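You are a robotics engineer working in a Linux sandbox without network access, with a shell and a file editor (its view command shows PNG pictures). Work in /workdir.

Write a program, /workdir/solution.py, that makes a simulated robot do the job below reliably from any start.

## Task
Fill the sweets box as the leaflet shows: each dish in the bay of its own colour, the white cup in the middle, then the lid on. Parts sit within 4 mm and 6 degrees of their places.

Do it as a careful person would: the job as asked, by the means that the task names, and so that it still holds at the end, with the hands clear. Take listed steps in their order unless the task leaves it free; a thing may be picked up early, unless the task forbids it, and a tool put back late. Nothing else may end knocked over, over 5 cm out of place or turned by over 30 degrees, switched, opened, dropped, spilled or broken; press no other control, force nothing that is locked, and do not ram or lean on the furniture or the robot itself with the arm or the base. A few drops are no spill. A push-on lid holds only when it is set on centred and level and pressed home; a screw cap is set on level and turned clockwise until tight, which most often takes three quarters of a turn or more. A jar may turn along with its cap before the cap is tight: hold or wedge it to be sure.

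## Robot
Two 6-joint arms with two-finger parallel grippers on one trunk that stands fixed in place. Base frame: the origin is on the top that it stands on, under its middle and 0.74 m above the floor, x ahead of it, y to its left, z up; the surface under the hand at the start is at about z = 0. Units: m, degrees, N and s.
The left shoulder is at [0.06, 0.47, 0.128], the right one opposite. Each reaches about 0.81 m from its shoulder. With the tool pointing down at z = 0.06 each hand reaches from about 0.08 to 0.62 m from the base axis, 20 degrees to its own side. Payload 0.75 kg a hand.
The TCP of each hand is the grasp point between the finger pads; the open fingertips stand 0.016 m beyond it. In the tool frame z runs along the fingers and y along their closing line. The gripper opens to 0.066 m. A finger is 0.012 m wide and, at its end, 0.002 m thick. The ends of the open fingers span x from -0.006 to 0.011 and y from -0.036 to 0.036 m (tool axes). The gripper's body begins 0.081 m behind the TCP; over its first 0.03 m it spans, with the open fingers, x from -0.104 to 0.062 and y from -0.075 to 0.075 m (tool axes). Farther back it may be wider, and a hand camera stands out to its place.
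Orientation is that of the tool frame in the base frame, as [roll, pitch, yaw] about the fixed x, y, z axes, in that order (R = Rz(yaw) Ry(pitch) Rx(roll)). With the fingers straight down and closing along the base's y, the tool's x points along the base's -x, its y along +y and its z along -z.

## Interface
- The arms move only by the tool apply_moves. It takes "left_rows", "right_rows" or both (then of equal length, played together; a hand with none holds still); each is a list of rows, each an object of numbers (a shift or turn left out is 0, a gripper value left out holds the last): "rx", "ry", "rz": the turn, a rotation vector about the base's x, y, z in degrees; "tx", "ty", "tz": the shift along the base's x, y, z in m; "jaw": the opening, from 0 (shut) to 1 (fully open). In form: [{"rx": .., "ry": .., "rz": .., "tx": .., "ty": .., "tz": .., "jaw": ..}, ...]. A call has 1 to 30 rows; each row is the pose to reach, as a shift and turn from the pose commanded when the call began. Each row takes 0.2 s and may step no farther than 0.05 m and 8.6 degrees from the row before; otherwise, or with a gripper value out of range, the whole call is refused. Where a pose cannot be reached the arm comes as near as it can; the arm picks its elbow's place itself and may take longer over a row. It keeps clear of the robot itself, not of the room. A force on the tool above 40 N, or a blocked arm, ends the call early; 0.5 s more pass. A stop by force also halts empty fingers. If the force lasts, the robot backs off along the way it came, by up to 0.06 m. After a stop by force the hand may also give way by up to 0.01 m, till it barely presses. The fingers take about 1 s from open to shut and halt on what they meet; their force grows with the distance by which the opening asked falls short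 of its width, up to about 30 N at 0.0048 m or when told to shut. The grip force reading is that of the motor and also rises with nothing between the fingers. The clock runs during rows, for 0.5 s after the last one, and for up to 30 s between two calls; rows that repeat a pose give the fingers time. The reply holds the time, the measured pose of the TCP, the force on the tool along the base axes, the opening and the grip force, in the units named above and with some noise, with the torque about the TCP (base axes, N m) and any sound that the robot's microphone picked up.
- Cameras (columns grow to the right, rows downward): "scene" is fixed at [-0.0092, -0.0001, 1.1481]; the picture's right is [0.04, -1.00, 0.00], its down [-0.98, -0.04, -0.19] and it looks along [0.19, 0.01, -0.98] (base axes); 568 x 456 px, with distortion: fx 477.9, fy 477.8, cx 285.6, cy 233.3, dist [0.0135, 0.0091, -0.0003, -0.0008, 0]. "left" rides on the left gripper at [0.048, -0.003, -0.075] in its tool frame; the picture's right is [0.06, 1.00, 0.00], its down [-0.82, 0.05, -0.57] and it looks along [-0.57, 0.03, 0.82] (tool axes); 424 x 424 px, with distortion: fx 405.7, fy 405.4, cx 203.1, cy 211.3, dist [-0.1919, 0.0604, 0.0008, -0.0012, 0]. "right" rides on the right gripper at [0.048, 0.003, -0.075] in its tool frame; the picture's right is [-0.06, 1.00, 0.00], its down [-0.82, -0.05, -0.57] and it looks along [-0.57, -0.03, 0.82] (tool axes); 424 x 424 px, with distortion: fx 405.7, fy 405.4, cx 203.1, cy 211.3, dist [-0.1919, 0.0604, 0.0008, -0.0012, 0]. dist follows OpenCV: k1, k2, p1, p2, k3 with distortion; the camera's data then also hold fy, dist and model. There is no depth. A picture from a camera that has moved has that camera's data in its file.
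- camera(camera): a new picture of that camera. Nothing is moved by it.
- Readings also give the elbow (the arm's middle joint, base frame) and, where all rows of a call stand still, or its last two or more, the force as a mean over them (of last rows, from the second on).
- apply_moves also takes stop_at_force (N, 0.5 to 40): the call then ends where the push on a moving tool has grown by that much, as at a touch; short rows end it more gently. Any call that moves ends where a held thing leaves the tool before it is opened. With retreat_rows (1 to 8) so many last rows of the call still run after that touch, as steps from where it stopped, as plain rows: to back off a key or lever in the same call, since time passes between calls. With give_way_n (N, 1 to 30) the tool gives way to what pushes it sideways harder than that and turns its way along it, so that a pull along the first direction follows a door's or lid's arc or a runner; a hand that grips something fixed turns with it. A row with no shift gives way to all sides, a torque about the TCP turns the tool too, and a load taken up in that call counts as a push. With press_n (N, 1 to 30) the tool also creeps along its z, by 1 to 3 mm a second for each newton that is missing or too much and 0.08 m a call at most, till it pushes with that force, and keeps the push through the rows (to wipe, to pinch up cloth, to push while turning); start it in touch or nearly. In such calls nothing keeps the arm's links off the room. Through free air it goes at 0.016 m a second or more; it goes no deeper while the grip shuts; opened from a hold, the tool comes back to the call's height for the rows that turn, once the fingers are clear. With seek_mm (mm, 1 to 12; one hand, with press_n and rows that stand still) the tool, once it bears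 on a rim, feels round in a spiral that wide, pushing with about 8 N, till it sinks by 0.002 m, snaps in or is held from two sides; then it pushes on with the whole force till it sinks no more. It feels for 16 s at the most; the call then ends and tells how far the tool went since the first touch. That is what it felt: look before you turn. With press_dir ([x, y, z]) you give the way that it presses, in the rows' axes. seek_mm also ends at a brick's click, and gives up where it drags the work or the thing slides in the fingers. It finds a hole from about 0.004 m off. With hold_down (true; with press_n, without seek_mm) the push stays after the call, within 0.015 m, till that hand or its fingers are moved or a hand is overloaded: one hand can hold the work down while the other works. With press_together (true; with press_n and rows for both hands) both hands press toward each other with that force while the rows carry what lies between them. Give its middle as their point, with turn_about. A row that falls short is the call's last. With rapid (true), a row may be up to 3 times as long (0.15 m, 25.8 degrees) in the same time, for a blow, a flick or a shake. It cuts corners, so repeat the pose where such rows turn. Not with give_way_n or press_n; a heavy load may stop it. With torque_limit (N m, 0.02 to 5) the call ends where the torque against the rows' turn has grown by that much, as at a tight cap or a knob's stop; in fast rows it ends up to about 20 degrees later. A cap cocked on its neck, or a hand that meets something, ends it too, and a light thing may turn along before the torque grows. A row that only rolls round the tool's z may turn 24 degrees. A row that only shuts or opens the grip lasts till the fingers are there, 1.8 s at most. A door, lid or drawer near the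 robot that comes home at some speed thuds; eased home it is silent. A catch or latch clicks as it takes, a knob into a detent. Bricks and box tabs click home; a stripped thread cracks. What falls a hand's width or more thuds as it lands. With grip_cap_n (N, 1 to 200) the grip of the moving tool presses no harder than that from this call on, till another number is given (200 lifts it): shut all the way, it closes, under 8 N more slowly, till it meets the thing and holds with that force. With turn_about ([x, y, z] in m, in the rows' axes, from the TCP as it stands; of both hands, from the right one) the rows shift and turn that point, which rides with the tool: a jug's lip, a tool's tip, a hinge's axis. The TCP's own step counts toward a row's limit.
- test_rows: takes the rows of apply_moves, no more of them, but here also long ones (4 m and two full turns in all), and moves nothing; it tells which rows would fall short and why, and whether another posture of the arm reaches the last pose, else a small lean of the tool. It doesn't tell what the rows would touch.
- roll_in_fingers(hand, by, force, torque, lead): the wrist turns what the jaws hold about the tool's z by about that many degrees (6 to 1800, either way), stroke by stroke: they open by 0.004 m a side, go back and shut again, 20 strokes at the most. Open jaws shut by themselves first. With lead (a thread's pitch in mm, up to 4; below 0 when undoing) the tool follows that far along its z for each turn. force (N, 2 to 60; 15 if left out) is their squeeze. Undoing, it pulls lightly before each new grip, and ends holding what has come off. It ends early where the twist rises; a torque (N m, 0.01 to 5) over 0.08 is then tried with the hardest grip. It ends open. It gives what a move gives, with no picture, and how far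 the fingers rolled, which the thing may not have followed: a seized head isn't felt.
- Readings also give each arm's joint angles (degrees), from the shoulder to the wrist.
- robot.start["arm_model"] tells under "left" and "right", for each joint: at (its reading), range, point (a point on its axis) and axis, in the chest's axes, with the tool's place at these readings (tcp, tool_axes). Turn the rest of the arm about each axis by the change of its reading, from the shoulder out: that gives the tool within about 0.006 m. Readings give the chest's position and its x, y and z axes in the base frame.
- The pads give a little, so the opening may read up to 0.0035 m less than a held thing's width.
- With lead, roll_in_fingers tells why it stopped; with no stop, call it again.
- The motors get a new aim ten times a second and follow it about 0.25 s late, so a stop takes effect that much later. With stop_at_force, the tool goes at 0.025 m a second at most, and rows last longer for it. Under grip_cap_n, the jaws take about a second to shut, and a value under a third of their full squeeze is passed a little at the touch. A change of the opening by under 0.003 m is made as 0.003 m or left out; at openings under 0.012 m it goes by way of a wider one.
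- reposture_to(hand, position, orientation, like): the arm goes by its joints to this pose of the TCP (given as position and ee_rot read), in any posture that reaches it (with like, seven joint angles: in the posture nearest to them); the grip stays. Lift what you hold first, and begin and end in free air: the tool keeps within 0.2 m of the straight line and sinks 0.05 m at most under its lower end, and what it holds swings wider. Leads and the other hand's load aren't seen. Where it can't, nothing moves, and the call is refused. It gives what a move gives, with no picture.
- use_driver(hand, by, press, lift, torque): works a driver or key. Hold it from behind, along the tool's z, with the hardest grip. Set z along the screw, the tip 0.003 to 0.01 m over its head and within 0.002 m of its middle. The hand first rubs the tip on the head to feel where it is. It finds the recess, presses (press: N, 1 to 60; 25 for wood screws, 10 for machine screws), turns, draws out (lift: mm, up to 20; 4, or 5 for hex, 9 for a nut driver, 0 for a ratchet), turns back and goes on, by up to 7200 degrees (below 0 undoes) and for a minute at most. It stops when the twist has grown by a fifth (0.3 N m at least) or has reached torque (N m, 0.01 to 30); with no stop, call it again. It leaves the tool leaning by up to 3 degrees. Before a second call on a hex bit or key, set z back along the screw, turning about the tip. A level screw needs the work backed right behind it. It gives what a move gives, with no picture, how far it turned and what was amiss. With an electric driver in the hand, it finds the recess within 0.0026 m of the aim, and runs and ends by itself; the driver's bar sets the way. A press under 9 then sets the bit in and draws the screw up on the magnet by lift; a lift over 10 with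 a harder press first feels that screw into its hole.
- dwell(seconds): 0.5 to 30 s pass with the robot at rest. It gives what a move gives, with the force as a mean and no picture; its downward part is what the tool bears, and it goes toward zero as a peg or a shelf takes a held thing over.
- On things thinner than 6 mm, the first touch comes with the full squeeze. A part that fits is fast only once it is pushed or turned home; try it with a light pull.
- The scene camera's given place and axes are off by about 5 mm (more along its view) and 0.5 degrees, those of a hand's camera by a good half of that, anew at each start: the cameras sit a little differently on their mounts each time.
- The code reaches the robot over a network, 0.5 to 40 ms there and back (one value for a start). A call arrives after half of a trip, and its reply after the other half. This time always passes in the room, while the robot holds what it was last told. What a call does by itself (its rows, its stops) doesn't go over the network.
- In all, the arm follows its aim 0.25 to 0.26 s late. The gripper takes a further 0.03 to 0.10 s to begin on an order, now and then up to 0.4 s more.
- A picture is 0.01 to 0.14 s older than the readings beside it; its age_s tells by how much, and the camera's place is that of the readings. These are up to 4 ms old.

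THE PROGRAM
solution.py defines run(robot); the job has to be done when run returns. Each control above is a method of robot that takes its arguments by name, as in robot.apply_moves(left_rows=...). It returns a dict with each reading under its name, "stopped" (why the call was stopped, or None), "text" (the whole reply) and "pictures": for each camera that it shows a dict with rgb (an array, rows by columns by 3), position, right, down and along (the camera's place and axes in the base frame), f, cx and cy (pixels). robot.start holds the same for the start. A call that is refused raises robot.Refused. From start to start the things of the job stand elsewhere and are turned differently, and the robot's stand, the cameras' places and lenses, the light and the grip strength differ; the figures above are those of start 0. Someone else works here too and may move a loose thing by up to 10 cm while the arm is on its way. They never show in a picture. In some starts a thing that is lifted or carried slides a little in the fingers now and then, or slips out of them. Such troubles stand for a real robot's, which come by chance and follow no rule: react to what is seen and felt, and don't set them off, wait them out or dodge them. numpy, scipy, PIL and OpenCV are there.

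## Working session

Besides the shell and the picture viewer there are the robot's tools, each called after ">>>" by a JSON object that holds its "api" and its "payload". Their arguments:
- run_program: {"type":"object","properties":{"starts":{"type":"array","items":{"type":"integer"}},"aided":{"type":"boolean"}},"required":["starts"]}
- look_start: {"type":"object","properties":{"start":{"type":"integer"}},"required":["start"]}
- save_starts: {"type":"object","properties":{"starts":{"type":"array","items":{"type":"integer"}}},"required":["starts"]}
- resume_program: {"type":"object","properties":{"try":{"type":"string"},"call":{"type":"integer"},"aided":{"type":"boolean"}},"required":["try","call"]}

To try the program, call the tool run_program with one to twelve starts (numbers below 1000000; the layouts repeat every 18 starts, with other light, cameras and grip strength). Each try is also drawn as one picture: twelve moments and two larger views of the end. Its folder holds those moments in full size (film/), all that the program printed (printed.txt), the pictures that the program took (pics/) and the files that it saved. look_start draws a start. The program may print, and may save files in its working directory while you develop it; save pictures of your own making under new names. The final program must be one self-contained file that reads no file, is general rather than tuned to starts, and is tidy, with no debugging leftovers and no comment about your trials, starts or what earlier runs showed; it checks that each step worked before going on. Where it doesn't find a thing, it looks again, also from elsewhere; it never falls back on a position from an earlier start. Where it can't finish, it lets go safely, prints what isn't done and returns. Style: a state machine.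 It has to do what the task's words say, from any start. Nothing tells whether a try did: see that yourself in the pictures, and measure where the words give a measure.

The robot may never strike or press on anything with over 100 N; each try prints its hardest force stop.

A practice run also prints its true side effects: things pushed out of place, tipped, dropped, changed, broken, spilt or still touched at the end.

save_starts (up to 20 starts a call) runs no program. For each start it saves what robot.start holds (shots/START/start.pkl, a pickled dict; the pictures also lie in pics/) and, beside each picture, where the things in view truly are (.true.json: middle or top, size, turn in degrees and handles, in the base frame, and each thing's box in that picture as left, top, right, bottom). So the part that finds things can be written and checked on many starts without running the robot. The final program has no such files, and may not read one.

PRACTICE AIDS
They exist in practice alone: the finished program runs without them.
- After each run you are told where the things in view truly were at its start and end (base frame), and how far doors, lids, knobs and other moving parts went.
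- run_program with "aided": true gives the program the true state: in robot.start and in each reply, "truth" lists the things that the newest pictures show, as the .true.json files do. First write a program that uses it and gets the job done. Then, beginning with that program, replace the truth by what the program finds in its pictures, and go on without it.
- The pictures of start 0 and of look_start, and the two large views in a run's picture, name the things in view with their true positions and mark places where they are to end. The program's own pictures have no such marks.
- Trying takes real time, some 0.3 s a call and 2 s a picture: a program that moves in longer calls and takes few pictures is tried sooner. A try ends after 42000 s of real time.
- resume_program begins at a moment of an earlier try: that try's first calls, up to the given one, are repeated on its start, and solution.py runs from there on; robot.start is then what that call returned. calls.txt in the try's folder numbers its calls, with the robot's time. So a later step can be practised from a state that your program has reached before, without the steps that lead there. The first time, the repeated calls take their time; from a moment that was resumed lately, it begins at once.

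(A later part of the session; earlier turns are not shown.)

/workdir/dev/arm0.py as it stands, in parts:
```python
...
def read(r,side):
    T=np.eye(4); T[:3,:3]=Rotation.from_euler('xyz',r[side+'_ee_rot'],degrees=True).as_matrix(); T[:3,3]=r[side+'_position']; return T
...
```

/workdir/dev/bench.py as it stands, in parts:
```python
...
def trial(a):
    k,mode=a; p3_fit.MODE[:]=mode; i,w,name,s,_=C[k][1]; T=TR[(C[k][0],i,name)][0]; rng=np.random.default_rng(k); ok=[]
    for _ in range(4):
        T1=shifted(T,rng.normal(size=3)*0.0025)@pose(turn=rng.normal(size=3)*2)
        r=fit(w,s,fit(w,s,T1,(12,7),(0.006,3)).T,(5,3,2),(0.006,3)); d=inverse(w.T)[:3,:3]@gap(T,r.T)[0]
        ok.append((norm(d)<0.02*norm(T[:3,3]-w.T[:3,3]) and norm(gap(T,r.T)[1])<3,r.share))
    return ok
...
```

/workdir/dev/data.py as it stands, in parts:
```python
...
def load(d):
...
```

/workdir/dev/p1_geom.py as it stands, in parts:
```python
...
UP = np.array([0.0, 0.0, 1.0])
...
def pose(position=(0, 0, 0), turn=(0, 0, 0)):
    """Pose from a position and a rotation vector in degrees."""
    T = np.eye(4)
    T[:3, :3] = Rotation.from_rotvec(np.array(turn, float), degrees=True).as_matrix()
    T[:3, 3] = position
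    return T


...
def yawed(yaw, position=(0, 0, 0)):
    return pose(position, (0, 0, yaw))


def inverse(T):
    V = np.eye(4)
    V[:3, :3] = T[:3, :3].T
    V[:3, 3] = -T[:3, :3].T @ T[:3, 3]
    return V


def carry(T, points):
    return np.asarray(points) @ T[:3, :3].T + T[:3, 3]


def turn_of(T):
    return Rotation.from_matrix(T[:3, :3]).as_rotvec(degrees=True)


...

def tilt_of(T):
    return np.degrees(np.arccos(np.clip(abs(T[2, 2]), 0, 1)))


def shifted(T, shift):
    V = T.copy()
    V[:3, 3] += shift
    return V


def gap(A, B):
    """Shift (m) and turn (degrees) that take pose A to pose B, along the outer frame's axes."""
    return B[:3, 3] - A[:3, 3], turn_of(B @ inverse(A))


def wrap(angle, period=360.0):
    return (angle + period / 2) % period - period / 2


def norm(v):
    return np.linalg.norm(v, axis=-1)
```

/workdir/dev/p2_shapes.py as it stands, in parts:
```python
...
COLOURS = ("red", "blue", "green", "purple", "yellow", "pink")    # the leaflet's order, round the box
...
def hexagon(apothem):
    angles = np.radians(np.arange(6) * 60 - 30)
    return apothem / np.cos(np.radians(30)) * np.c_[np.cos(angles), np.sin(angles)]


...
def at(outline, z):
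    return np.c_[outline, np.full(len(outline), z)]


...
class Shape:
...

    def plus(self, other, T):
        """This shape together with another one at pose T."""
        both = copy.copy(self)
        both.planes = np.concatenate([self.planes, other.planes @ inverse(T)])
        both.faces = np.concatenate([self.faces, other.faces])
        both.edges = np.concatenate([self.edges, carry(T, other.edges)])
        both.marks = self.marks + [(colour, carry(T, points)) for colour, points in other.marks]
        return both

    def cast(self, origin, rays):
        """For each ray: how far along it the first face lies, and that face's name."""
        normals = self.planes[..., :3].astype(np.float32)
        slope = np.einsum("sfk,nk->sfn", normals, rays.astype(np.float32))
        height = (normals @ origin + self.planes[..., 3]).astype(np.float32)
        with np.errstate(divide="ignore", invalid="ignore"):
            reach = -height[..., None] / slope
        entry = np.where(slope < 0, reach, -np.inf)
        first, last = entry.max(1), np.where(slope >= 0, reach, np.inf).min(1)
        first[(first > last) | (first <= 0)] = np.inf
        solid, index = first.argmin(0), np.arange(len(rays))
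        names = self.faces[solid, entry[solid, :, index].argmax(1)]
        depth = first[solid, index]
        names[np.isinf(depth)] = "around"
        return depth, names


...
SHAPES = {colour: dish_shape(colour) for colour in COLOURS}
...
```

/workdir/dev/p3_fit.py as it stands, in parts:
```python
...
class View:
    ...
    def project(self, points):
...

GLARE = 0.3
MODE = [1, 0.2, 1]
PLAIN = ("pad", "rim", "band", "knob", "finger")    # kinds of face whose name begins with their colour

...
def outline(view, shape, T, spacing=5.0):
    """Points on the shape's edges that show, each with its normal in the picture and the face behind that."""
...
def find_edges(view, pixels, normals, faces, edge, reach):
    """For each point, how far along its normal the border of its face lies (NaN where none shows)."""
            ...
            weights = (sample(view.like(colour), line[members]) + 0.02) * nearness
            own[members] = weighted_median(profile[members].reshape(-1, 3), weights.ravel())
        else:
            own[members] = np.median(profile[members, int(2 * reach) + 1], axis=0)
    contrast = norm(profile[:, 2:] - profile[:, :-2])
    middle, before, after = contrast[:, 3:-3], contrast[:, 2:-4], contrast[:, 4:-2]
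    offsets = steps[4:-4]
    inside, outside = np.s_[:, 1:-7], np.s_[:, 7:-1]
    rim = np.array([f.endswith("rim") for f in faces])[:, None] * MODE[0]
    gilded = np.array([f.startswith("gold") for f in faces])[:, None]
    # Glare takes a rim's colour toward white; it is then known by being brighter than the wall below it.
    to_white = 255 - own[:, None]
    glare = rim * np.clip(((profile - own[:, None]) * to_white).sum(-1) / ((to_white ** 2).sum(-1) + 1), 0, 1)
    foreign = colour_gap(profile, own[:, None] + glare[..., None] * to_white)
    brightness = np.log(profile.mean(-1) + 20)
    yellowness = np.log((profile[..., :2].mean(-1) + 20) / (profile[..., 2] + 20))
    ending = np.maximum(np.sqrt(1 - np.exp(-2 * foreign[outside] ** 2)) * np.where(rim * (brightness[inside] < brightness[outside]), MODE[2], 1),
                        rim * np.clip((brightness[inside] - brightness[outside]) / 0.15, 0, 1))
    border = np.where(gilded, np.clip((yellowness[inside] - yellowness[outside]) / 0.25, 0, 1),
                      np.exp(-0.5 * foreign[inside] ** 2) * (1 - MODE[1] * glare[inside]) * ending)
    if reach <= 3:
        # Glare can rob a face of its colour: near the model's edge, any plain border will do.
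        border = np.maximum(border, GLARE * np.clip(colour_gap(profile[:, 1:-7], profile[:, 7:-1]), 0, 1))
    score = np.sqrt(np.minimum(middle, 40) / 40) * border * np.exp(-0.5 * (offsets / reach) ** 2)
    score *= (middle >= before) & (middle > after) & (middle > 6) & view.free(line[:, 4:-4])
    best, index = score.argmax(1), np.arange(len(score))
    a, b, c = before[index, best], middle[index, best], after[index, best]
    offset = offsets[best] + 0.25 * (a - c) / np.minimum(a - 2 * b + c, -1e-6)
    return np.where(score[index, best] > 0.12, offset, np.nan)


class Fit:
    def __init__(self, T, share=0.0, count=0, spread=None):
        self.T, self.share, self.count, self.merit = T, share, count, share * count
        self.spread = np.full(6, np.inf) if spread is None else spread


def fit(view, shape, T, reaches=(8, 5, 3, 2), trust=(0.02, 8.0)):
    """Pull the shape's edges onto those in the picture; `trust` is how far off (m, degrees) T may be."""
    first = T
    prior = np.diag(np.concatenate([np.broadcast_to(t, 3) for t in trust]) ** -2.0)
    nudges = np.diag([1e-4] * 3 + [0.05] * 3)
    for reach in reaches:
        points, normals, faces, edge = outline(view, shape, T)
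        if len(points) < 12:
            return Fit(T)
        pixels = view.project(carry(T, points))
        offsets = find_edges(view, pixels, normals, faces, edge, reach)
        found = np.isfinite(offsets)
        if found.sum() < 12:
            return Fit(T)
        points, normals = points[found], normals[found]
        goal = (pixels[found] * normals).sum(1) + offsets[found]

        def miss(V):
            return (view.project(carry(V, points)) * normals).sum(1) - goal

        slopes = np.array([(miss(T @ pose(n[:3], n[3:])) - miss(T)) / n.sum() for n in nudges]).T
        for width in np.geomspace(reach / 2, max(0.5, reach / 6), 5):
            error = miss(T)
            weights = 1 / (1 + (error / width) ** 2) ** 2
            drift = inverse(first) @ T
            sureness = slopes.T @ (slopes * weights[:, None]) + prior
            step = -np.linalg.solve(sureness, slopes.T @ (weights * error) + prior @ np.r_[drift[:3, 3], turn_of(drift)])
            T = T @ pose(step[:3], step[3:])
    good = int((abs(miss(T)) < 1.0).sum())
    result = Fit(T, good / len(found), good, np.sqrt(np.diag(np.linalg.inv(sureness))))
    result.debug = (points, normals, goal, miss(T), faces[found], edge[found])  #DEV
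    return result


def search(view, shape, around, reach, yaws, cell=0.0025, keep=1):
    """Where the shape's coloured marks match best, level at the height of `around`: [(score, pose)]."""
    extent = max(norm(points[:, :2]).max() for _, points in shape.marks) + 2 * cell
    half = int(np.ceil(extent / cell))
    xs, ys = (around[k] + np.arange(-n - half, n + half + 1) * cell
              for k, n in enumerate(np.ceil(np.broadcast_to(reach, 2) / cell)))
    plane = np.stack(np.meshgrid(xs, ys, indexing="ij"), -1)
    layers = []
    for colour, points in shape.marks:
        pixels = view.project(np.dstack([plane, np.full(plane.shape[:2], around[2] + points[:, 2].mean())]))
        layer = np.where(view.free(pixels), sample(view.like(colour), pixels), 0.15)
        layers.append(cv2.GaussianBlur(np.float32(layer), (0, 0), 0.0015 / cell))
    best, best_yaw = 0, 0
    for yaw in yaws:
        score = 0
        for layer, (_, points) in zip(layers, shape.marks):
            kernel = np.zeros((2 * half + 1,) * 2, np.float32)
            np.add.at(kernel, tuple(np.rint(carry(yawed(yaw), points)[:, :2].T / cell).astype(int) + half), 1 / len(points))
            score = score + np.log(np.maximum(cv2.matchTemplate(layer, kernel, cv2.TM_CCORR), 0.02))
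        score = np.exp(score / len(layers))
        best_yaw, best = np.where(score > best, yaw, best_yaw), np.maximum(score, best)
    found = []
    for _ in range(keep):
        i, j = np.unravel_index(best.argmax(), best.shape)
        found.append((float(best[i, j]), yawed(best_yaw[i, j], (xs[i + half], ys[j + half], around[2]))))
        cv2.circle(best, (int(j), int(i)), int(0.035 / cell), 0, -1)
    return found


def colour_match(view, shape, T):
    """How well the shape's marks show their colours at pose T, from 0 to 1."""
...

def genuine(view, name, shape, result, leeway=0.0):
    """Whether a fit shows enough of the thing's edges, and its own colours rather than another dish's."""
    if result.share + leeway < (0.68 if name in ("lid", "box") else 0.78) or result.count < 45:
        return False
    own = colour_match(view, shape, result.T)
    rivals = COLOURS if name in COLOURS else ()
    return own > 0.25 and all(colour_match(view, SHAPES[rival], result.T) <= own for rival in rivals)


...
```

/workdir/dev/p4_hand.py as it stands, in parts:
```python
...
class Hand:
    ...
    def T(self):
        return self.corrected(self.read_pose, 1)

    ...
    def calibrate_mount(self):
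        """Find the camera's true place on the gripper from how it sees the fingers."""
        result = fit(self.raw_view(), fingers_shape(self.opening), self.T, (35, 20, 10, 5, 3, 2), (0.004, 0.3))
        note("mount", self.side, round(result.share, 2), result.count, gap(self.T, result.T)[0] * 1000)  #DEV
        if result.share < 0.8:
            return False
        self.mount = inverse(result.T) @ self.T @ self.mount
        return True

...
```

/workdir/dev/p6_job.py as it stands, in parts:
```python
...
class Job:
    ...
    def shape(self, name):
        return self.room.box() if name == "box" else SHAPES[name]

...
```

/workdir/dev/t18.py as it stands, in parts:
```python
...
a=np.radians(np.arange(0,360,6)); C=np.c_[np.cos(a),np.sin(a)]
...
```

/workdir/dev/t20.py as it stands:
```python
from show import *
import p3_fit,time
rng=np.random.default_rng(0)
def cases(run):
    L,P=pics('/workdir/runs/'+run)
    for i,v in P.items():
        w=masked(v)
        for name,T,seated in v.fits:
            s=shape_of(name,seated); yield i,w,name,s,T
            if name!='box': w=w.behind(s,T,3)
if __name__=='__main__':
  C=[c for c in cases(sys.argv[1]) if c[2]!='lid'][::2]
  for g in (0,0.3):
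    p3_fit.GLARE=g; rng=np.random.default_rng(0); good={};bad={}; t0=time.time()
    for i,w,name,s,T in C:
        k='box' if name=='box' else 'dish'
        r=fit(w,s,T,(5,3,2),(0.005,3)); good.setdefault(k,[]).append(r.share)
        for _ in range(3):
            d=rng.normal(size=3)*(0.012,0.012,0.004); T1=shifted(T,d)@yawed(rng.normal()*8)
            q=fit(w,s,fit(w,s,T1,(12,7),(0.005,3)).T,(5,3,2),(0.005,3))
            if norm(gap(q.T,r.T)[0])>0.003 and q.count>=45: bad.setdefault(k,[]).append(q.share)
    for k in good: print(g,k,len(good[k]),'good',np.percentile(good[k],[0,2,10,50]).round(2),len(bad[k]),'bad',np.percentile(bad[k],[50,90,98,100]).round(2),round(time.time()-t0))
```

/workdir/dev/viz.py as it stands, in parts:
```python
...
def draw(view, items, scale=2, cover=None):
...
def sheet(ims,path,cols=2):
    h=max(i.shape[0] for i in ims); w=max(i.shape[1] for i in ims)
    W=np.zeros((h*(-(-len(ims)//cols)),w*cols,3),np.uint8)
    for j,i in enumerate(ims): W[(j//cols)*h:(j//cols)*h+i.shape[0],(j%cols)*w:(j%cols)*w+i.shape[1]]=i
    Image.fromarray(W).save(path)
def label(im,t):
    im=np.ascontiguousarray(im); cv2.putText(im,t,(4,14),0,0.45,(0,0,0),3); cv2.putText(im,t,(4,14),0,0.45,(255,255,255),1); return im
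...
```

```bash
cd /workdir/dev; sed -i 's/rng.normal(size=3)\*0.0025)@pose(turn=rng.normal(size=3)\*2)/rng.normal(size=3)*0.011*norm(T[:3,3]-w.T[:3,3]))@pose(turn=rng.normal(size=3)*1.2)/' bench.py; time python bench.py "[[0,.2,1],[1,.2,.5]]"
```

```text
292 0
truth share [0.5  0.79 0.86 0.95]
[0, 0.2, 1] ok 0.864 good [0.75 0.85 0.93] bad [0.7  0.81 0.99] 16 ['8_start0:381gr', '8_start0:870pu', '9_start0:190re', '9_start0:429gr', '9_start1:981pi', '9_start1:998pi', '9_start1:1025pi', '9_start1:1042pi', '9_start1:1057pi', '9_start1:1074pi', '9_start1:1074pi', '9_start2:119re', '9_start2:129re', '9_start2:237re']
[1, 0.2, 0.5] ok 0.887 good [0.75 0.83 0.94] bad [0.71 0.81 0.99] 10 ['8_start0:870pu', '9_start0:60ye', '9_start0:190re', '9_start1:429gr', '9_start1:981pi', '9_start1:1057pi', '9_start1:1074pi', '9_start2:119re', '9_start2:129re', '9_start2:237re']
real	0m55.455s
user	1m31.035s
sys	0m3.211s
```

```bash
cd /workdir/dev; cat > t23.py <<'E'
from bench import *
TR=pickle.load(open('truth.pkl','rb')); p3_fit.MODE[:]=[1,.2,.5]
want=sys.argv[1].split(','); ims=[]
for run,c in C:
    tag=f"{run[2:]}:{c[0]}{c[2][:2]}"
    if tag in want:
        want.remove(tag); i,w,name,s,_=c; T,sh,n=TR[(run,i,name)]
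        r=fit(w,s,fit(w,s,T,(12,7),(0.006,3)).T,(5,3,2),(0.006,3))
        print(tag,round(sh,2),n,'z',round(T[2,3]*1000),'tilt',round(tilt_of(T),1),'->',round(r.share,2),r.count,(gap(T,r.T)[0]*1000).round(1),gap(T,r.T)[1].round(1))
        px=w.project(carry(T,s.corners)); cx,cy=np.clip(px.mean(0),100,324)
        for V in (T,r.T):
            size=max(np.ptp(px,axis=0).max(),120); sc=min(424/size,2.5); im=draw(w,[(s,V)],sc); x0,y0=np.int32(np.clip(px.mean(0)*sc-212,0,max(im.shape[0]-424,0)))
            ims.append(label(im[y0:y0+424,x0:x0+424],tag))
sheet(ims,'/tmp/a.png',4)
E
python t23.py 8_start0:870pu,9_start0:60ye,9_start0:190re,9_start1:429gr,9_start1:981pi,9_start1:1074pi,9_start2:119re,9_start2:237re
```

```text
8_start0:870pu 0.88 267 z 44 tilt 2.4 -> 0.83 251 [-0.  0. -0.] [-0.  -0.1 -0. ]
9_start0:60ye 0.99 69 z 35 tilt 0.8 -> 1.0 67 [-2.2 -0.3  2.2] [ 0.  0. -0.]
9_start0:190re 0.9 200 z 33 tilt 1.7 -> 0.89 197 [ 0. -0. -0.] [-0.   0.1 -0. ]
9_start1:429gr 0.87 283 z 40 tilt 0.8 -> 0.82 268 [-0.3  0.3 -0.7] [-1.8 -2.8 -1.1]
9_start1:981pi 0.86 205 z 36 tilt 1.0 -> 0.81 197 [-1.3 -0.3  2.8] [-1.9  2.5 -0.5]
9_start1:1074pi 0.75 38 z 11 tilt 5.9 -> 0.66 96 [-13.7  -9.4  23.8] [12.2 -8.3  4.2]
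9_start2:119re 0.86 277 z 82 tilt 0.9 -> 0.8 256 [ 0. -0.  0.] [-0.  0. -0.]
9_start2:237re 0.86 267 z 88 tilt 3.3 -> 0.77 236 [ 0.5 -0.7 -0.5] [2.4 2.5 0.7]
```

View /tmp/a.png

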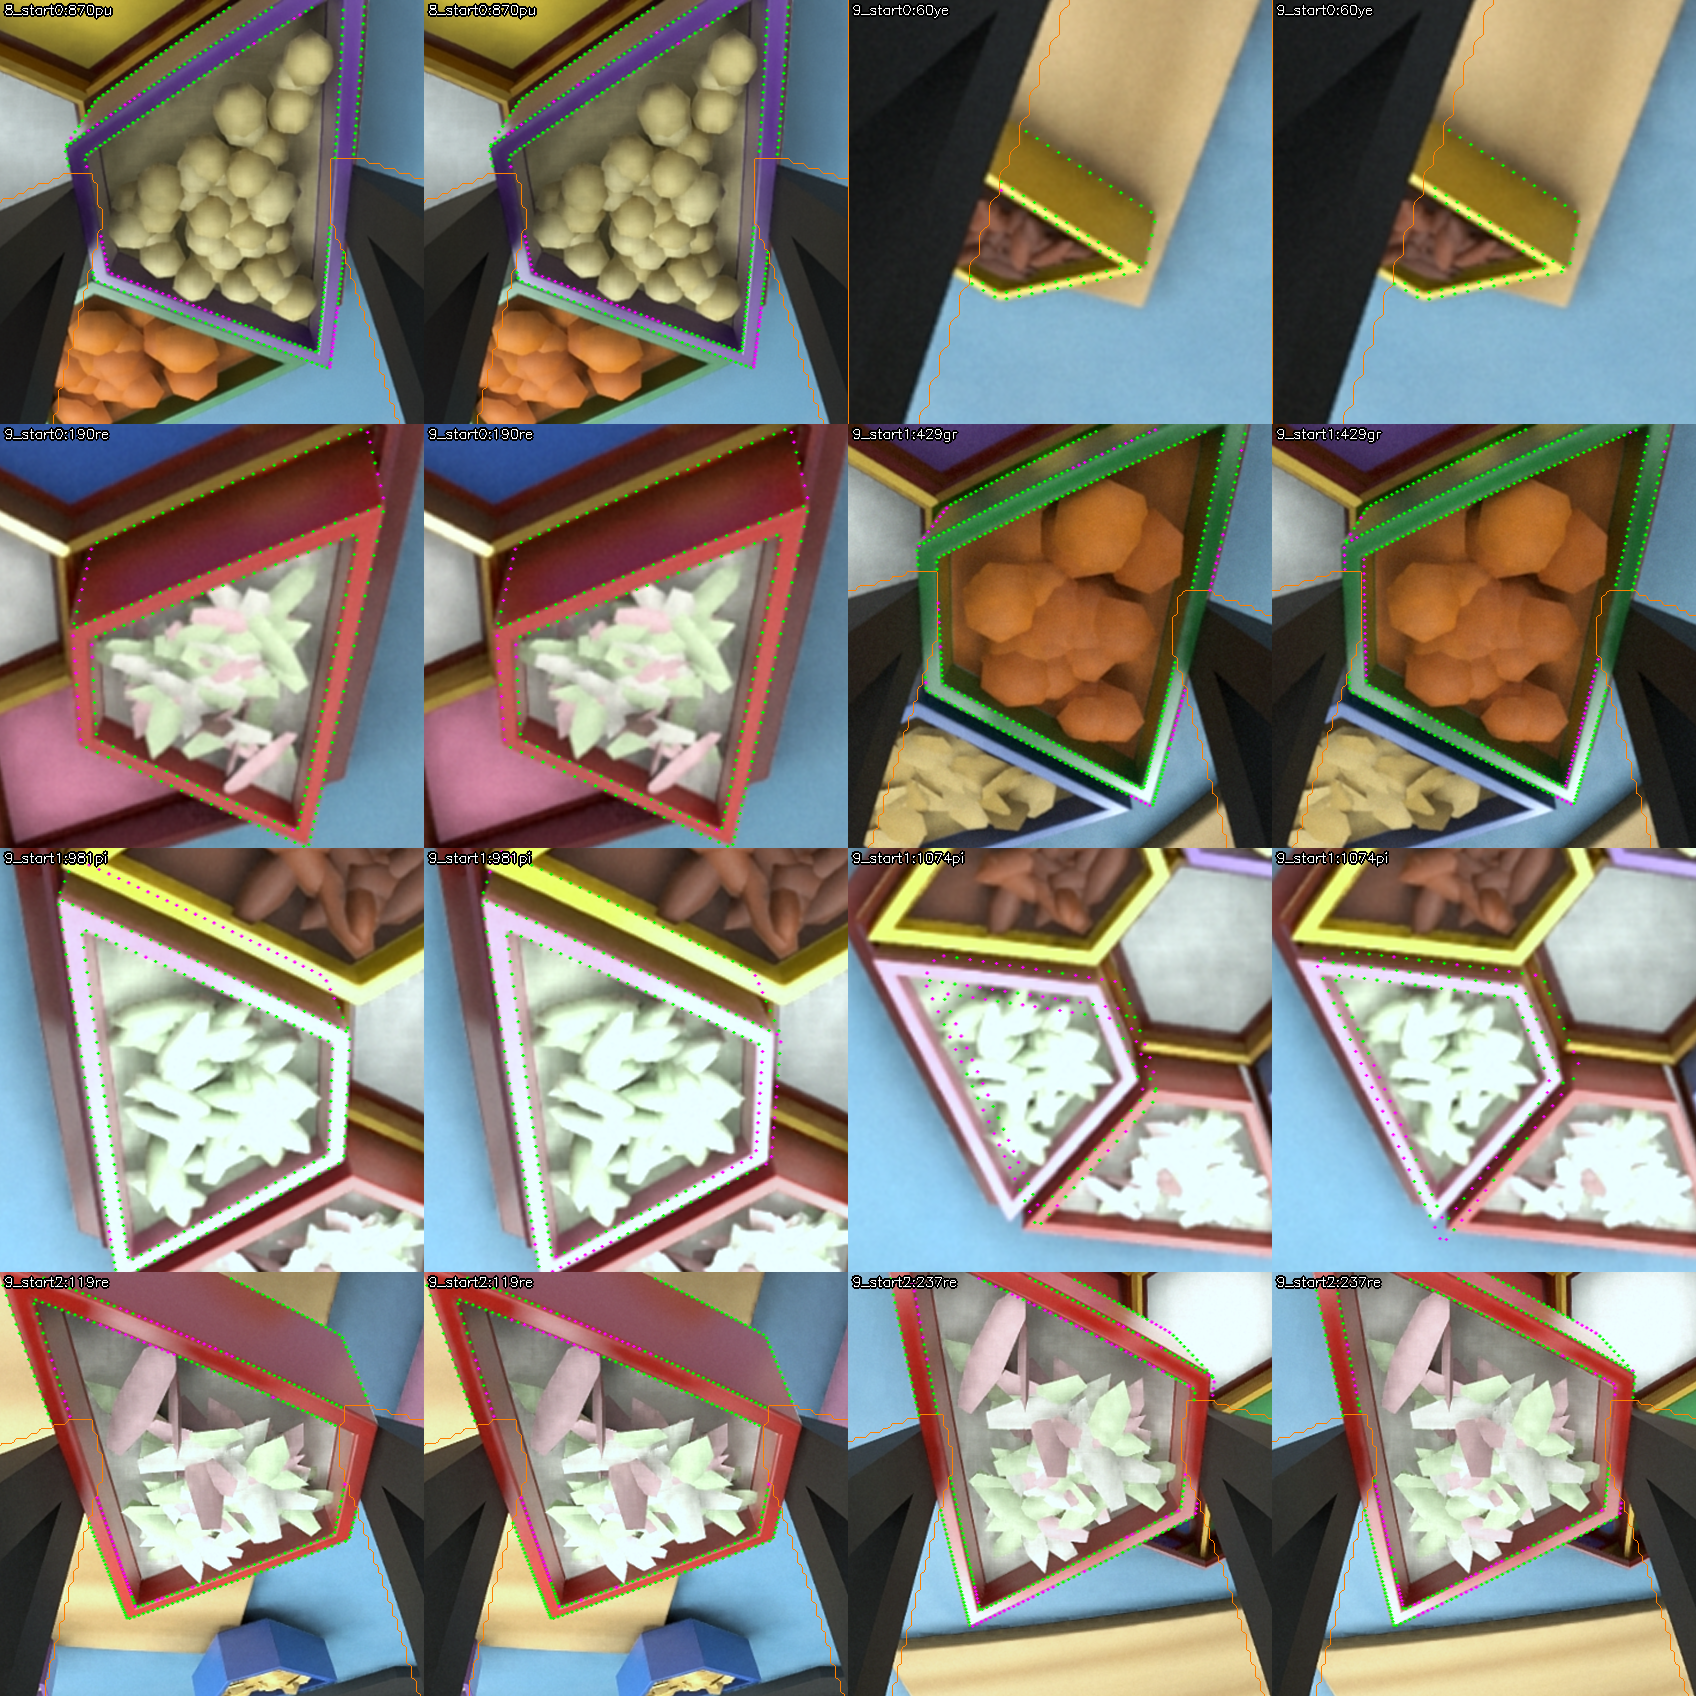

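```bash
cd /workdir/dev; cat > slips.py <<'E'
import sys,re,numpy as np
for run in sys.argv[1:]:
    st=None
    for l in open(f'/workdir/runs/{run}/notes.txt'):
        w=l.split()
        if w[1]=='STATE': st=w[2]; nm=w[3]
        if w[1]=='track' and st in('grip','deliver','lower') and w[2]==nm:
            if w[3]=='LOST': print(run,st,l.strip()); continue
            a,b=[np.array(eval(x)) for x in re.findall(r'\[.*?\]',l)[:2]]
            if np.linalg.norm(a)>1.5 or np.linalg.norm(b)>3.5: print(run,st,l[:l.index('spread')])
        if w[1]=='STATE' and st in('recover',): print(run,l.strip())
E
python slips.py 009_start0 009_start1 009_start2; sed -n '/STATE grip red/,/STATE choose red left 2/p' ../runs/009_start2/notes.txt | cut -c1-100 | head -60; grep SEAT ../runs/009_start*/notes.txt | cut -d/ -f3-
```

```text
009_start0 grip 365 track green 0.90 271 moved [-1.7, 0.1, 0.1] [0.1, 0.3, 0.1] 
009_start0 lower 637 track yellow 0.82 239 moved [-0.8, 0.9, 1.8] [1.0, 1.7, -0.5] 
009_start0 lower 645 track yellow 0.86 253 moved [0.9, -0.9, -1.7] [-0.9, -1.6, 0.4] 
009_start0 lower 1041 track white 0.84 234 moved [0.0, -0.5, 1.5] [-1.9, -0.6, -0.0] 
009_start0 lower 1149 track lid 0.83 58 moved [1.6, -0.0, -2.3] [-0.7, -0.6, -0.5] 
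009_start0 lower 1165 track lid 0.87 60 moved [-1.1, -0.5, 1.5] [0.5, 0.4, 0.6] 
009_start0 lower 1215 track lid 0.99 67 moved [-0.0, -0.0, 0.0] [0.1, 0.5, -60.0] 
009_start0 deliver 1263 track lid 0.88 60 moved [-0.1, -0.3, -0.2] [-2.4, 0.7, -59.3] 
009_start0 1359 STATE recover lid right 672.30
009_start1 lower 954 track pink 0.91 287 moved [-0.3, 0.5, 1.6] [-3.8, 1.6, -0.8] 
009_start2 deliver 130 track red LOST
009_start2 132 STATE recover red right 86.70
009_start2 grip 460 track green 0.87 254 moved [-2.9, 0.8, -0.1] [0.1, 0.0, 0.2] 
009_start2 lower 494 track green 0.95 277 moved [0.0, -0.0, -2.9] [0.4, 0.7, -0.0] 
009_start2 deliver 850 track pink 0.89 280 moved [0.1, -0.1, -4.0] [-0.4, 0.7, 0.2] 
114 STATE grip red right 78.00
116 grip 50.40 19.70
120 track red 0.87 278 moved [-0.9, -0.1, -0.0] [0.0, 0.3, -0.0] spread [0.1, 0.0, 0.1, 0.1, 0.2, 0.
122 STATE deliver red right 81.20
130 track red LOST
132 STATE recover red right 86.70
134 STATE put_aside red right 88.40
141 STATE set_down red right 97.00
144 down [-0.1, 0.9, -2.9] [1.3, -1.5, 4.5]
147 down [-0.1, 0.2, -2.8] [-1.1, -3.7, 7.9]
150 down [0.6, 1.2, -2.5] [2.7, -2.4, 7.3]
153 down [-0.1, -0.3, -2.1] [-1.0, -4.4, 13.5]
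156 down [-0.1, 1.1, -1.0] [-1.3, -12.2, 20.3]
159 down [0.1, 1.0, -2.4] [-0.9, -11.3, 26.1]
162 down [0.3, 0.7, -2.0] [-2.7, -11.2, 28.2]
165 down [0.1, 1.0, -2.4] [-2.1, -10.0, 27.1]
168 down [0.1, 0.7, -2.4] [-1.1, -10.8, 28.9]
171 down [0.5, 0.8, -2.8] [-1.7, -9.7, 28.6]
174 down [0.3, 0.6, -2.7] [-1.7, -8.0, 29.4]
177 down [0.0, 0.7, -2.9] [-1.3, -7.8, 29.5]
180 down [0.3, 0.2, -1.4] [-2.1, -7.0, 30.6]
183 down [0.0, 0.0, -0.1] [-1.9, -6.3, 29.2]
186 down [0.0, 0.0, -0.1] [-1.9, -7.6, 27.6]
190 STATE find red right 114.10
196 spot red 0.99 146 [95.3, -298.7, 27.9] 2.16 0.16
198 STATE choose red right 119.40
199 plan red right 0.00 [0.0, 0.0, 0.0] seat
200 STATE approach red right 119.40
207 track red 0.88 206 moved [2.0, -1.0, 1.3] [0.2, -0.6, -1.2] spread [0.1, 0.1, 0.2, 0.5, 0.8, 0.2
209 off 0.02 [2.0, 14.0, -47.6] [0.3, -0.7, -1.1]
213 track red 0.91 256 moved [1.4, -0.9, -0.3] [-0.1, -0.3, -0.8] spread [0.1, 0.1, 0.1, 0.3, 0.5, 0
215 off 0.02 [0.6, -0.4, 0.3] [0.3, -0.3, -0.9]
219 track red 0.86 308 moved [0.3, 0.1, 0.2] [-0.1, -0.4, -0.3] spread [0.1, 0.0, 0.1, 0.2, 0.3, 0.1
221 off 0 [0.8, -0.3, -0.3] [0.1, -0.7, -0.6]
222 STATE grip red right 128.40
224 grip 50.40 19.80
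228 track red 0.89 273 moved [-1.1, -0.2, -0.1] [-0.1, -0.1, 0.2] spread [0.1, 0.1, 0.1, 0.3, 0.4, 0
230 STATE deliver red right 132.10
238 track red 0.85 261 moved [-0.4, 0.1, 0.4] [-1.0, -1.6, -0.1] spread [0.1, 0.1, 0.1, 0.4, 0.6, 0.
240 track box 0.91 62 moved [3.8, -7.0, -0.3] [-0.2, 0.2, 1.8] spread [0.2, 0.2, 0.6, 0.4, 0.6, 0.2]
242 STATE lower red right 139.60
246 track red 0.89 273 moved [0.2, -0.1, -0.2] [0.5, 0.8, 0.2] spread [0.1, 0.1, 0.1, 0.3, 0.5, 0.1]
248 track box 0.92 108 moved [-0.5, 0.8, 1.0] [0.4, 0.7, -0.5] spread [0.2, 0.2, 0.5, 0.3, 0.4, 0.1]
250 off 21.00 [0.2, -0.3, -0.8] [-0.4, -0.2, -0.3]
254 track red 0.76 233 moved [0.1, 0.3, -0.1] [-0.6, 0.3, -0.1] spread [0.1, 0.1, 0.1, 0.3, 0.5, 0.1
256 track box 0.99 104 moved [0.2, -0.1, 0.4] [-0.2, -0.3, 0.0] spread [0.1, 0.2, 0.5, 0.3, 0.3, 0.1
258 off 9.00 [-0.2, -0.4, -1.1] [0.1, -0.8, -0.4]
262 track red 0.85 262 moved [-0.0, 0.0, -0.0] [-0.1, -0.0, 0.1] spread [0.1, 0.0, 0.1, 0.3, 0.4, 0.
264 track box 0.90 147 moved [0.0, -0.4, 0.7] [-0.6, -0.4, -0.1] spread [0.1, 0.1, 0.3, 0.1, 0.3, 0.
266 off 1.00 [-0.7, 0.6, 1.0] [0.3, -0.3, 0.1]
267 STATE set_down red right 145.70
270 down [0.0, 0.1, 0.0] [6.2, 5.8, 11.4]
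273 down [-0.1, 0.1, -0.4] [6.6, 5.1, 13.2]
277 STATE inspect red right 150.60
282 track red 0.93 228 moved [-1.4, -0.5, 0.9] [-0.9, -1.4, 0.1] spread [0.1, 0.1, 0.3, 0.4, 0.7, 0.
284 track box 0.87 287 moved [-1.3, -0.2, -1.2] [0.4, -1.1, 0.5] spread [0.1, 0.1, 0.2, 0.1, 0.2, 0.
286 SEAT red [1.2, -0.9, 0.5] [-1.4, -0.3, -0.5]
287 STATE choose red right 152.90
288 plan blue left 1.03 [0.0, -16.0, 0.0] seat
289 STATE approach blue right 152.90
009_start0/notes.txt:195 SEAT red [1.3, -2.1, -1.2] [-1.0, -0.1, -0.3]
009_start0/notes.txt:333 SEAT blue [-0.1, 0.4, 0.3] [-0.1, -0.2, -0.6]
009_start0/notes.txt:434 SEAT green [-0.5, -0.4, 0.2] [-0.1, -0.4, 0.3]
009_start0/notes.txt:553 SEAT purple [0.2, -0.6, 0.8] [-0.9, 0.5, 0.2]
009_start0/notes.txt:669 SEAT yellow [0.6, -1.2, 0.0] [0.1, -0.1, 0.1]
009_start0/notes.txt:953 SEAT pink [1.8, 0.1, 2.0] [0.1, -2.0, -0.1]
009_start0/notes.txt:1073 SEAT white [0.9, 0.4, 0.1] [-0.1, 0.2, -0.0]
009_start1/notes.txt:183 SEAT red [1.2, -2.9, -2.7] [-2.2, 0.4, -0.9]
009_start1/notes.txt:308 SEAT blue [1.3, -0.8, 0.6] [0.7, -0.5, -0.0]
009_start1/notes.txt:457 SEAT green [-0.4, -1.4, 1.4] [-2.2, 0.9, -0.1]
009_start1/notes.txt:571 SEAT purple [-0.5, -0.5, 1.1] [0.7, -0.1, -0.0]
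009_start1/notes.txt:707 SEAT yellow [0.9, -0.9, 1.3] [-0.6, 0.4, -0.1]
009_start1/notes.txt:1005 SEAT pink [9.0, 1.9, -22.6] [-4.3, 0.8, -1.3]
009_start1/notes.txt:1049 SEAT pink [9.4, 2.1, -22.8] [-4.2, 0.7, -1.1]
009_start1/notes.txt:1081 SEAT pink [9.4, 2.0, -23.1] [-4.1, 0.9, -1.1]
009_start2/notes.txt:286 SEAT red [1.2, -0.9, 0.5] [-1.4, -0.3, -0.5]
009_start2/notes.txt:404 SEAT blue [-0.5, 0.3, 1.2] [0.1, 0.6, 0.7]
009_start2/notes.txt:518 SEAT green [1.7, -0.8, 1.7] [1.3, -2.0, -0.6]
009_start2/notes.txt:664 SEAT purple [0.3, -0.7, 0.7] [0.3, 0.1, 0.0]
009_start2/notes.txt:802 SEAT yellow [1.1, -1.9, 0.5] [-0.1, 0.3, 0.0]
```

```bash
cd /workdir/dev; python show.py 009_start2 119,129,237,459,493,839,849,281 1.0 plain
```

```text
(no output)
```

View /tmp/a.png

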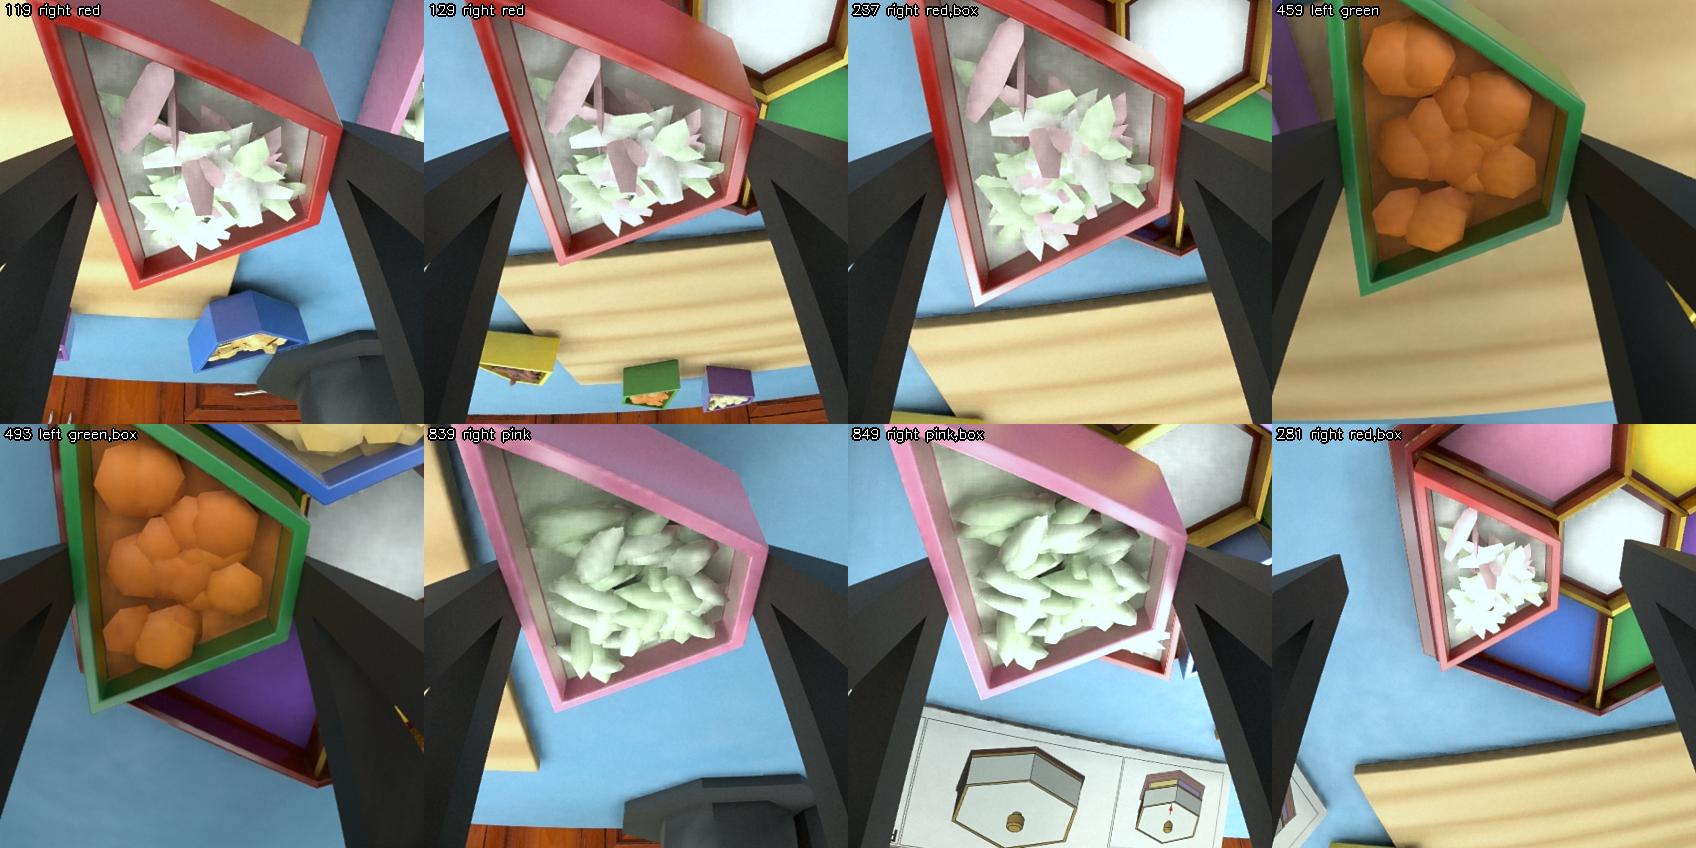

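```bash
cd /workdir/dev; python - <<'E'
s=open('p3_fit.py').read()
s=s.replace("GLARE = 0.3\nMODE = [1, 0.2, 1]\n","")
s=s.replace(" * MODE[0]","").replace("(1 - MODE[1] * glare[inside])","(1 - 0.2 * glare[inside])").replace("GLARE * ","0.3 * ")
a=s.index("    ending = np.maximum("); b=s.index("    border = np.where(gilded")
s=s[:a]+'''    darkening = rim * (brightness[inside] - brightness[outside])
    ending = np.maximum(np.sqrt(1 - np.exp(-2 * foreign[outside] ** 2)) * np.where(darkening < 0, 0.5, 1),
                        np.clip(darkening / 0.15, 0, 1))
'''+s[b:]
s=s.replace("        # Glare can rob a face of its colour: near the model's edge, any plain border will do.\n","        # This near to the model's edge, any plain border will do where the colours fail.\n")
a=s.index("class Fit:"); b=s.index("def search(")
s=s[:a]+'''class Fit:
    """A fitted pose, with how many of the shape's edge points show in the picture and how many of them fit."""

    def __init__(self, T, count=0, shown=0):
        self.T, self.count, self.share = T, count, count / max(shown, 1)
        self.merit = count - 2 * (shown - count) if count >= 40 else -np.inf


def fit(view, shape, T, reaches, trust):
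    """Pull the shape's edges onto those in the picture; `trust` is how far off (m, degrees) T may be."""
    first = T
    prior = 6 * np.diag(np.concatenate([np.broadcast_to(t, 3) for t in trust]) ** -2.0)    # points of an edge err alike
    nudges = np.diag([1e-4] * 3 + [0.05] * 3)
    for reach in reaches:
        points, normals, faces, edge = outline(view, shape, T)
        if len(points) < 12:
            return Fit(T)
        pixels = view.project(carry(T, points))
        offsets = find_edges(view, pixels, normals, faces, edge, reach)
        found = np.isfinite(offsets)
        if found.sum() < 12:
            return Fit(T)
        points, normals = points[found], normals[found]
        goal = (pixels[found] * normals).sum(1) + offsets[found]

        def miss(V):
            return (view.project(carry(V, points)) * normals).sum(1) - goal

        slopes = np.array([(miss(T @ pose(n[:3], n[3:])) - miss(T)) / n.sum() for n in nudges]).T
        for width in np.geomspace(max(reach / 2, 1.2), max(0.8, reach / 6), 4):
            error = miss(T)
            weights = 1 / (1 + (error / width) ** 2) ** 2
            drift = inverse(first) @ T
            pull = slopes.T @ (weights * error) + prior @ np.r_[drift[:3, 3], turn_of(drift)]
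            step = -np.linalg.solve(slopes.T @ (slopes * weights[:, None]) + prior, pull)
            T = T @ pose(step[:3], step[3:])
    tolerance = np.maximum(1, 0.00035 * view.focal[0] / norm(carry(T, points) - view.T[:3, 3]))
    return Fit(T, int((abs(miss(T)) < tolerance).sum()), len(found))


'''+s[b:]
a=s.index("def genuine(")
s=s[:a]+'''def own_colours(view, name, shape, T):
    """Whether the thing at pose T shows the named thing's colours, rather than none or another dish's."""
    own = colour_match(view, shape, T)
    rivals = COLOURS if name in COLOURS else ()
    return own > 0.22 and all(colour_match(view, SHAPES[rival], T) <= own for rival in rivals)


def least_share(name):
    return 0.72 if name in ("lid", "box") else 0.8


def locate(view, name, shape, around, reach):
    """Search for a thing about a point and fit its shape, also from leaning starts; None if it doesn't show."""
    best = Fit(None)
    leans = [(0, 0, 0)] + [carry(yawed(yaw), (6 if name == "lid" else 13, 0, 0)) for yaw in range(0, 360, 60)]
    for score, T in search(view, shape, around, reach, np.arange(0, shape.period, 4 + shape.period / 60), keep=2):
        for lean in leans[:1 if name == "box" else None] if score > 0.22 else ():
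            rough = fit(view, shape, T @ pose(turn=lean), (14, 8), (0.04, (2.5, 2.5, 25.0)))
            result = fit(view, shape, rough.T, (8, 5, 3, 2), (0.04, 15.0))
            if result.merit > best.merit and result.share > least_share(name) and own_colours(view, name, shape, result.T):
                best = result
            if best.share > 0.95:
                return best
    return best if best.count else None


NEARBY = np.vstack([np.outer((0, -0.004, -0.008, 0.004, -0.012), UP), at(hexagon(0.0035), 0),
                    carry(yawed(30), at(hexagon(0.008), 0)), at(hexagon(0.012), 0)])


def track(view, name, shape, T, trust):
    """Fit a thing that should be near pose T, trying round about if it isn't; None if it doesn't show."""
    best = fit(view, shape, T, (4, 3, 2), trust)
    bar = best.merit + 0.1 * best.count
    for shift in NEARBY:
        if best.share > 0.92:
            break
        result = fit(view, shape, shifted(T, shift), (12, 7, 4, 3, 2), trust)
        if result.merit > bar:
            best, bar = result, result.merit
    if best.share < 0.85:
        other = locate(view, name, shape, T[:3, 3], 0.04)
        if other and other.merit > bar + 0.1 * best.count:
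            other.T = nearest([other.T @ yawed(yaw) for yaw in range(0, 360, shape.period)], T)
            return other
    return best if best.count >= 40 and best.share > least_share(name) - 0.08 else None
'''
open('p3_fit.py','w').write(s)

s=open('p1_geom.py').read()
s=s.replace('''def wrap(''','''def nearest(poses, T):
    """Of several poses, the one that is turned most like T."""
    return min(poses, key=lambda V: norm(gap(V, T)[1]))


def wrap(''')
s=s.replace('''def tilt_of(T):
    return np.degrees(np.arccos(np.clip(abs(T[2, 2]), 0, 1)))
''','''def tilt_of(T):  #DEV
    return np.degrees(np.arccos(np.clip(abs(T[2, 2]), 0, 1)))  #DEV
''')
open('p1_geom.py','w').write(s)

s=open('p2_shapes.py').read()
a=s.index("    def plus("); b=s.index("    def cast(")
s=s[:a]+'''    def among(self, other, T):
        """This shape, partly hidden by another one at pose T."""
        both = copy.copy(self)
        both.planes = np.concatenate([self.planes, other.planes @ inverse(T)])
        both.faces = np.concatenate([self.faces, other.faces])
        return both

    def plus(self, other, T):
        """This shape together with another one at pose T."""
        both = self.among(other, T)
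        both.edges = np.concatenate([self.edges, carry(T, other.edges)])
        both.marks = self.marks + [(colour, carry(T, points)) for colour, points in other.marks]
        return both

'''+s[b:]
open('p2_shapes.py','w').write(s)
s=open('p4_hand.py').read()
s=s.replace("(35, 20, 10, 5, 3, 2), (0.004, 0.3))","(35, 20, 10, 5, 3, 2), (0.01, 0.7))")
open('p4_hand.py','w').write(s)
E
cat > bench.py <<'E'
"""track() from perturbed starts on logged pictures"""
from t20 import *
from multiprocessing import Pool
RUNS=sys.argv[1].split(',')
C=[(run,c) for run in RUNS for c in cases(run) if (c[2] if c[2] in('box','lid') else 'dish')==sys.argv[2]]
C=C[::max(1,len(C)//int(sys.argv[3]))]
def trial(k):
    i,w,name,s,T=C[k][1]; rng=np.random.default_rng(k); trust=(0.004,(0.7,0.7,1.5)) if name=='box' else (0.004,2.5); t0=time.time()
    r0=track(w,name,s,T,trust); t=time.time()-t0
    if r0 is None: return (0,0,99,99,t,99)
    d=[]
    for _ in range(2):
        r=track(w,name,s,shifted(r0.T,rng.normal(size=3)*0.003)@pose(turn=rng.normal(size=3)*(0.4 if name=='box' else 1.5)),trust)
        d.append(99 if r is None else norm(gap(r0.T,r.T)[0])*1000)
    return (r0.share,r0.count,*d,t,norm(gap(r0.T,T)[0])*1000)
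if __name__=='__main__':
    with Pool(2) as p: R=np.array(p.map(trial,range(len(C))))
    print(len(R),'share',np.percentile(R[:,0],[0,2,10,50]).round(2),'err',np.percentile(R[:,2:4],[50,80,90,95,99]).round(1),'time',np.percentile(R[:,4],[50,90,100]).round(1))
    print(' '.join(f"{C[k][0][2:]}:{C[k][1][0]}{C[k][1][2][:2]}({R[k,0]:.2f},{R[k,1]:.0f},{R[k,2]:.0f},{R[k,3]:.0f})" for k in np.where(R[:,2:4].max(1)>2.5)[0][:30]))
E
R=009_start0,009_start1,009_start2; time python bench.py $R dish 130; python bench.py $R lid 30;  python bench.py $R box 70
```

```text
161 share [0.75 0.85 0.9  0.97] err [ 0.1  0.3  1.2  2.7 99. ] time [0.  0.8 1.1]
9_start0:170re(0.85,256,4,0) 9_start0:747pi(1.00,142,1,3) 9_start1:64re(0.96,107,3,1) 9_start1:107re(0.96,350,99,1) 9_start1:224bl(0.93,292,99,0) 9_start1:998pi(0.93,40,99,15) 9_start1:1025pi(0.75,184,2,4) 9_start1:1042pi(0.95,42,99,99) 9_start1:1074pi(0.91,123,10,0) 9_start1:1089pi(0.89,218,6,6) 9_start2:104re(0.96,247,6,0) 9_start2:245re(0.87,267,4,0) 9_start2:261re(0.90,278,4,0) 9_start2:849pi(0.97,308,0,5)
26 share [0.79 0.85 0.91 0.98] err [0.1 0.4 0.8 1.3 1.9] time [0.  0.8 1. ]

73 share [0.   0.29 0.81 0.95] err [ 0.2  0.8  1.6  4.8 99. ] time [0.1 3.1 5.6]
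9_start0:268bo(0.98,141,3,0) 9_start0:612bo(0.99,143,99,0) 9_start0:896bo(0.87,263,5,0) 9_start0:1293bo(0.00,0,99,99) 9_start1:264bo(0.98,211,0,11) 9_start2:493bo(0.94,191,0,3) 9_start2:849bo(0.65,76,8,0) 9_start2:917bo(0.00,0,99,99) 9_start2:975bo(0.66,83,4,3)
real	1m17.824s
user	2m13.707s
sys	0m2.332s
```

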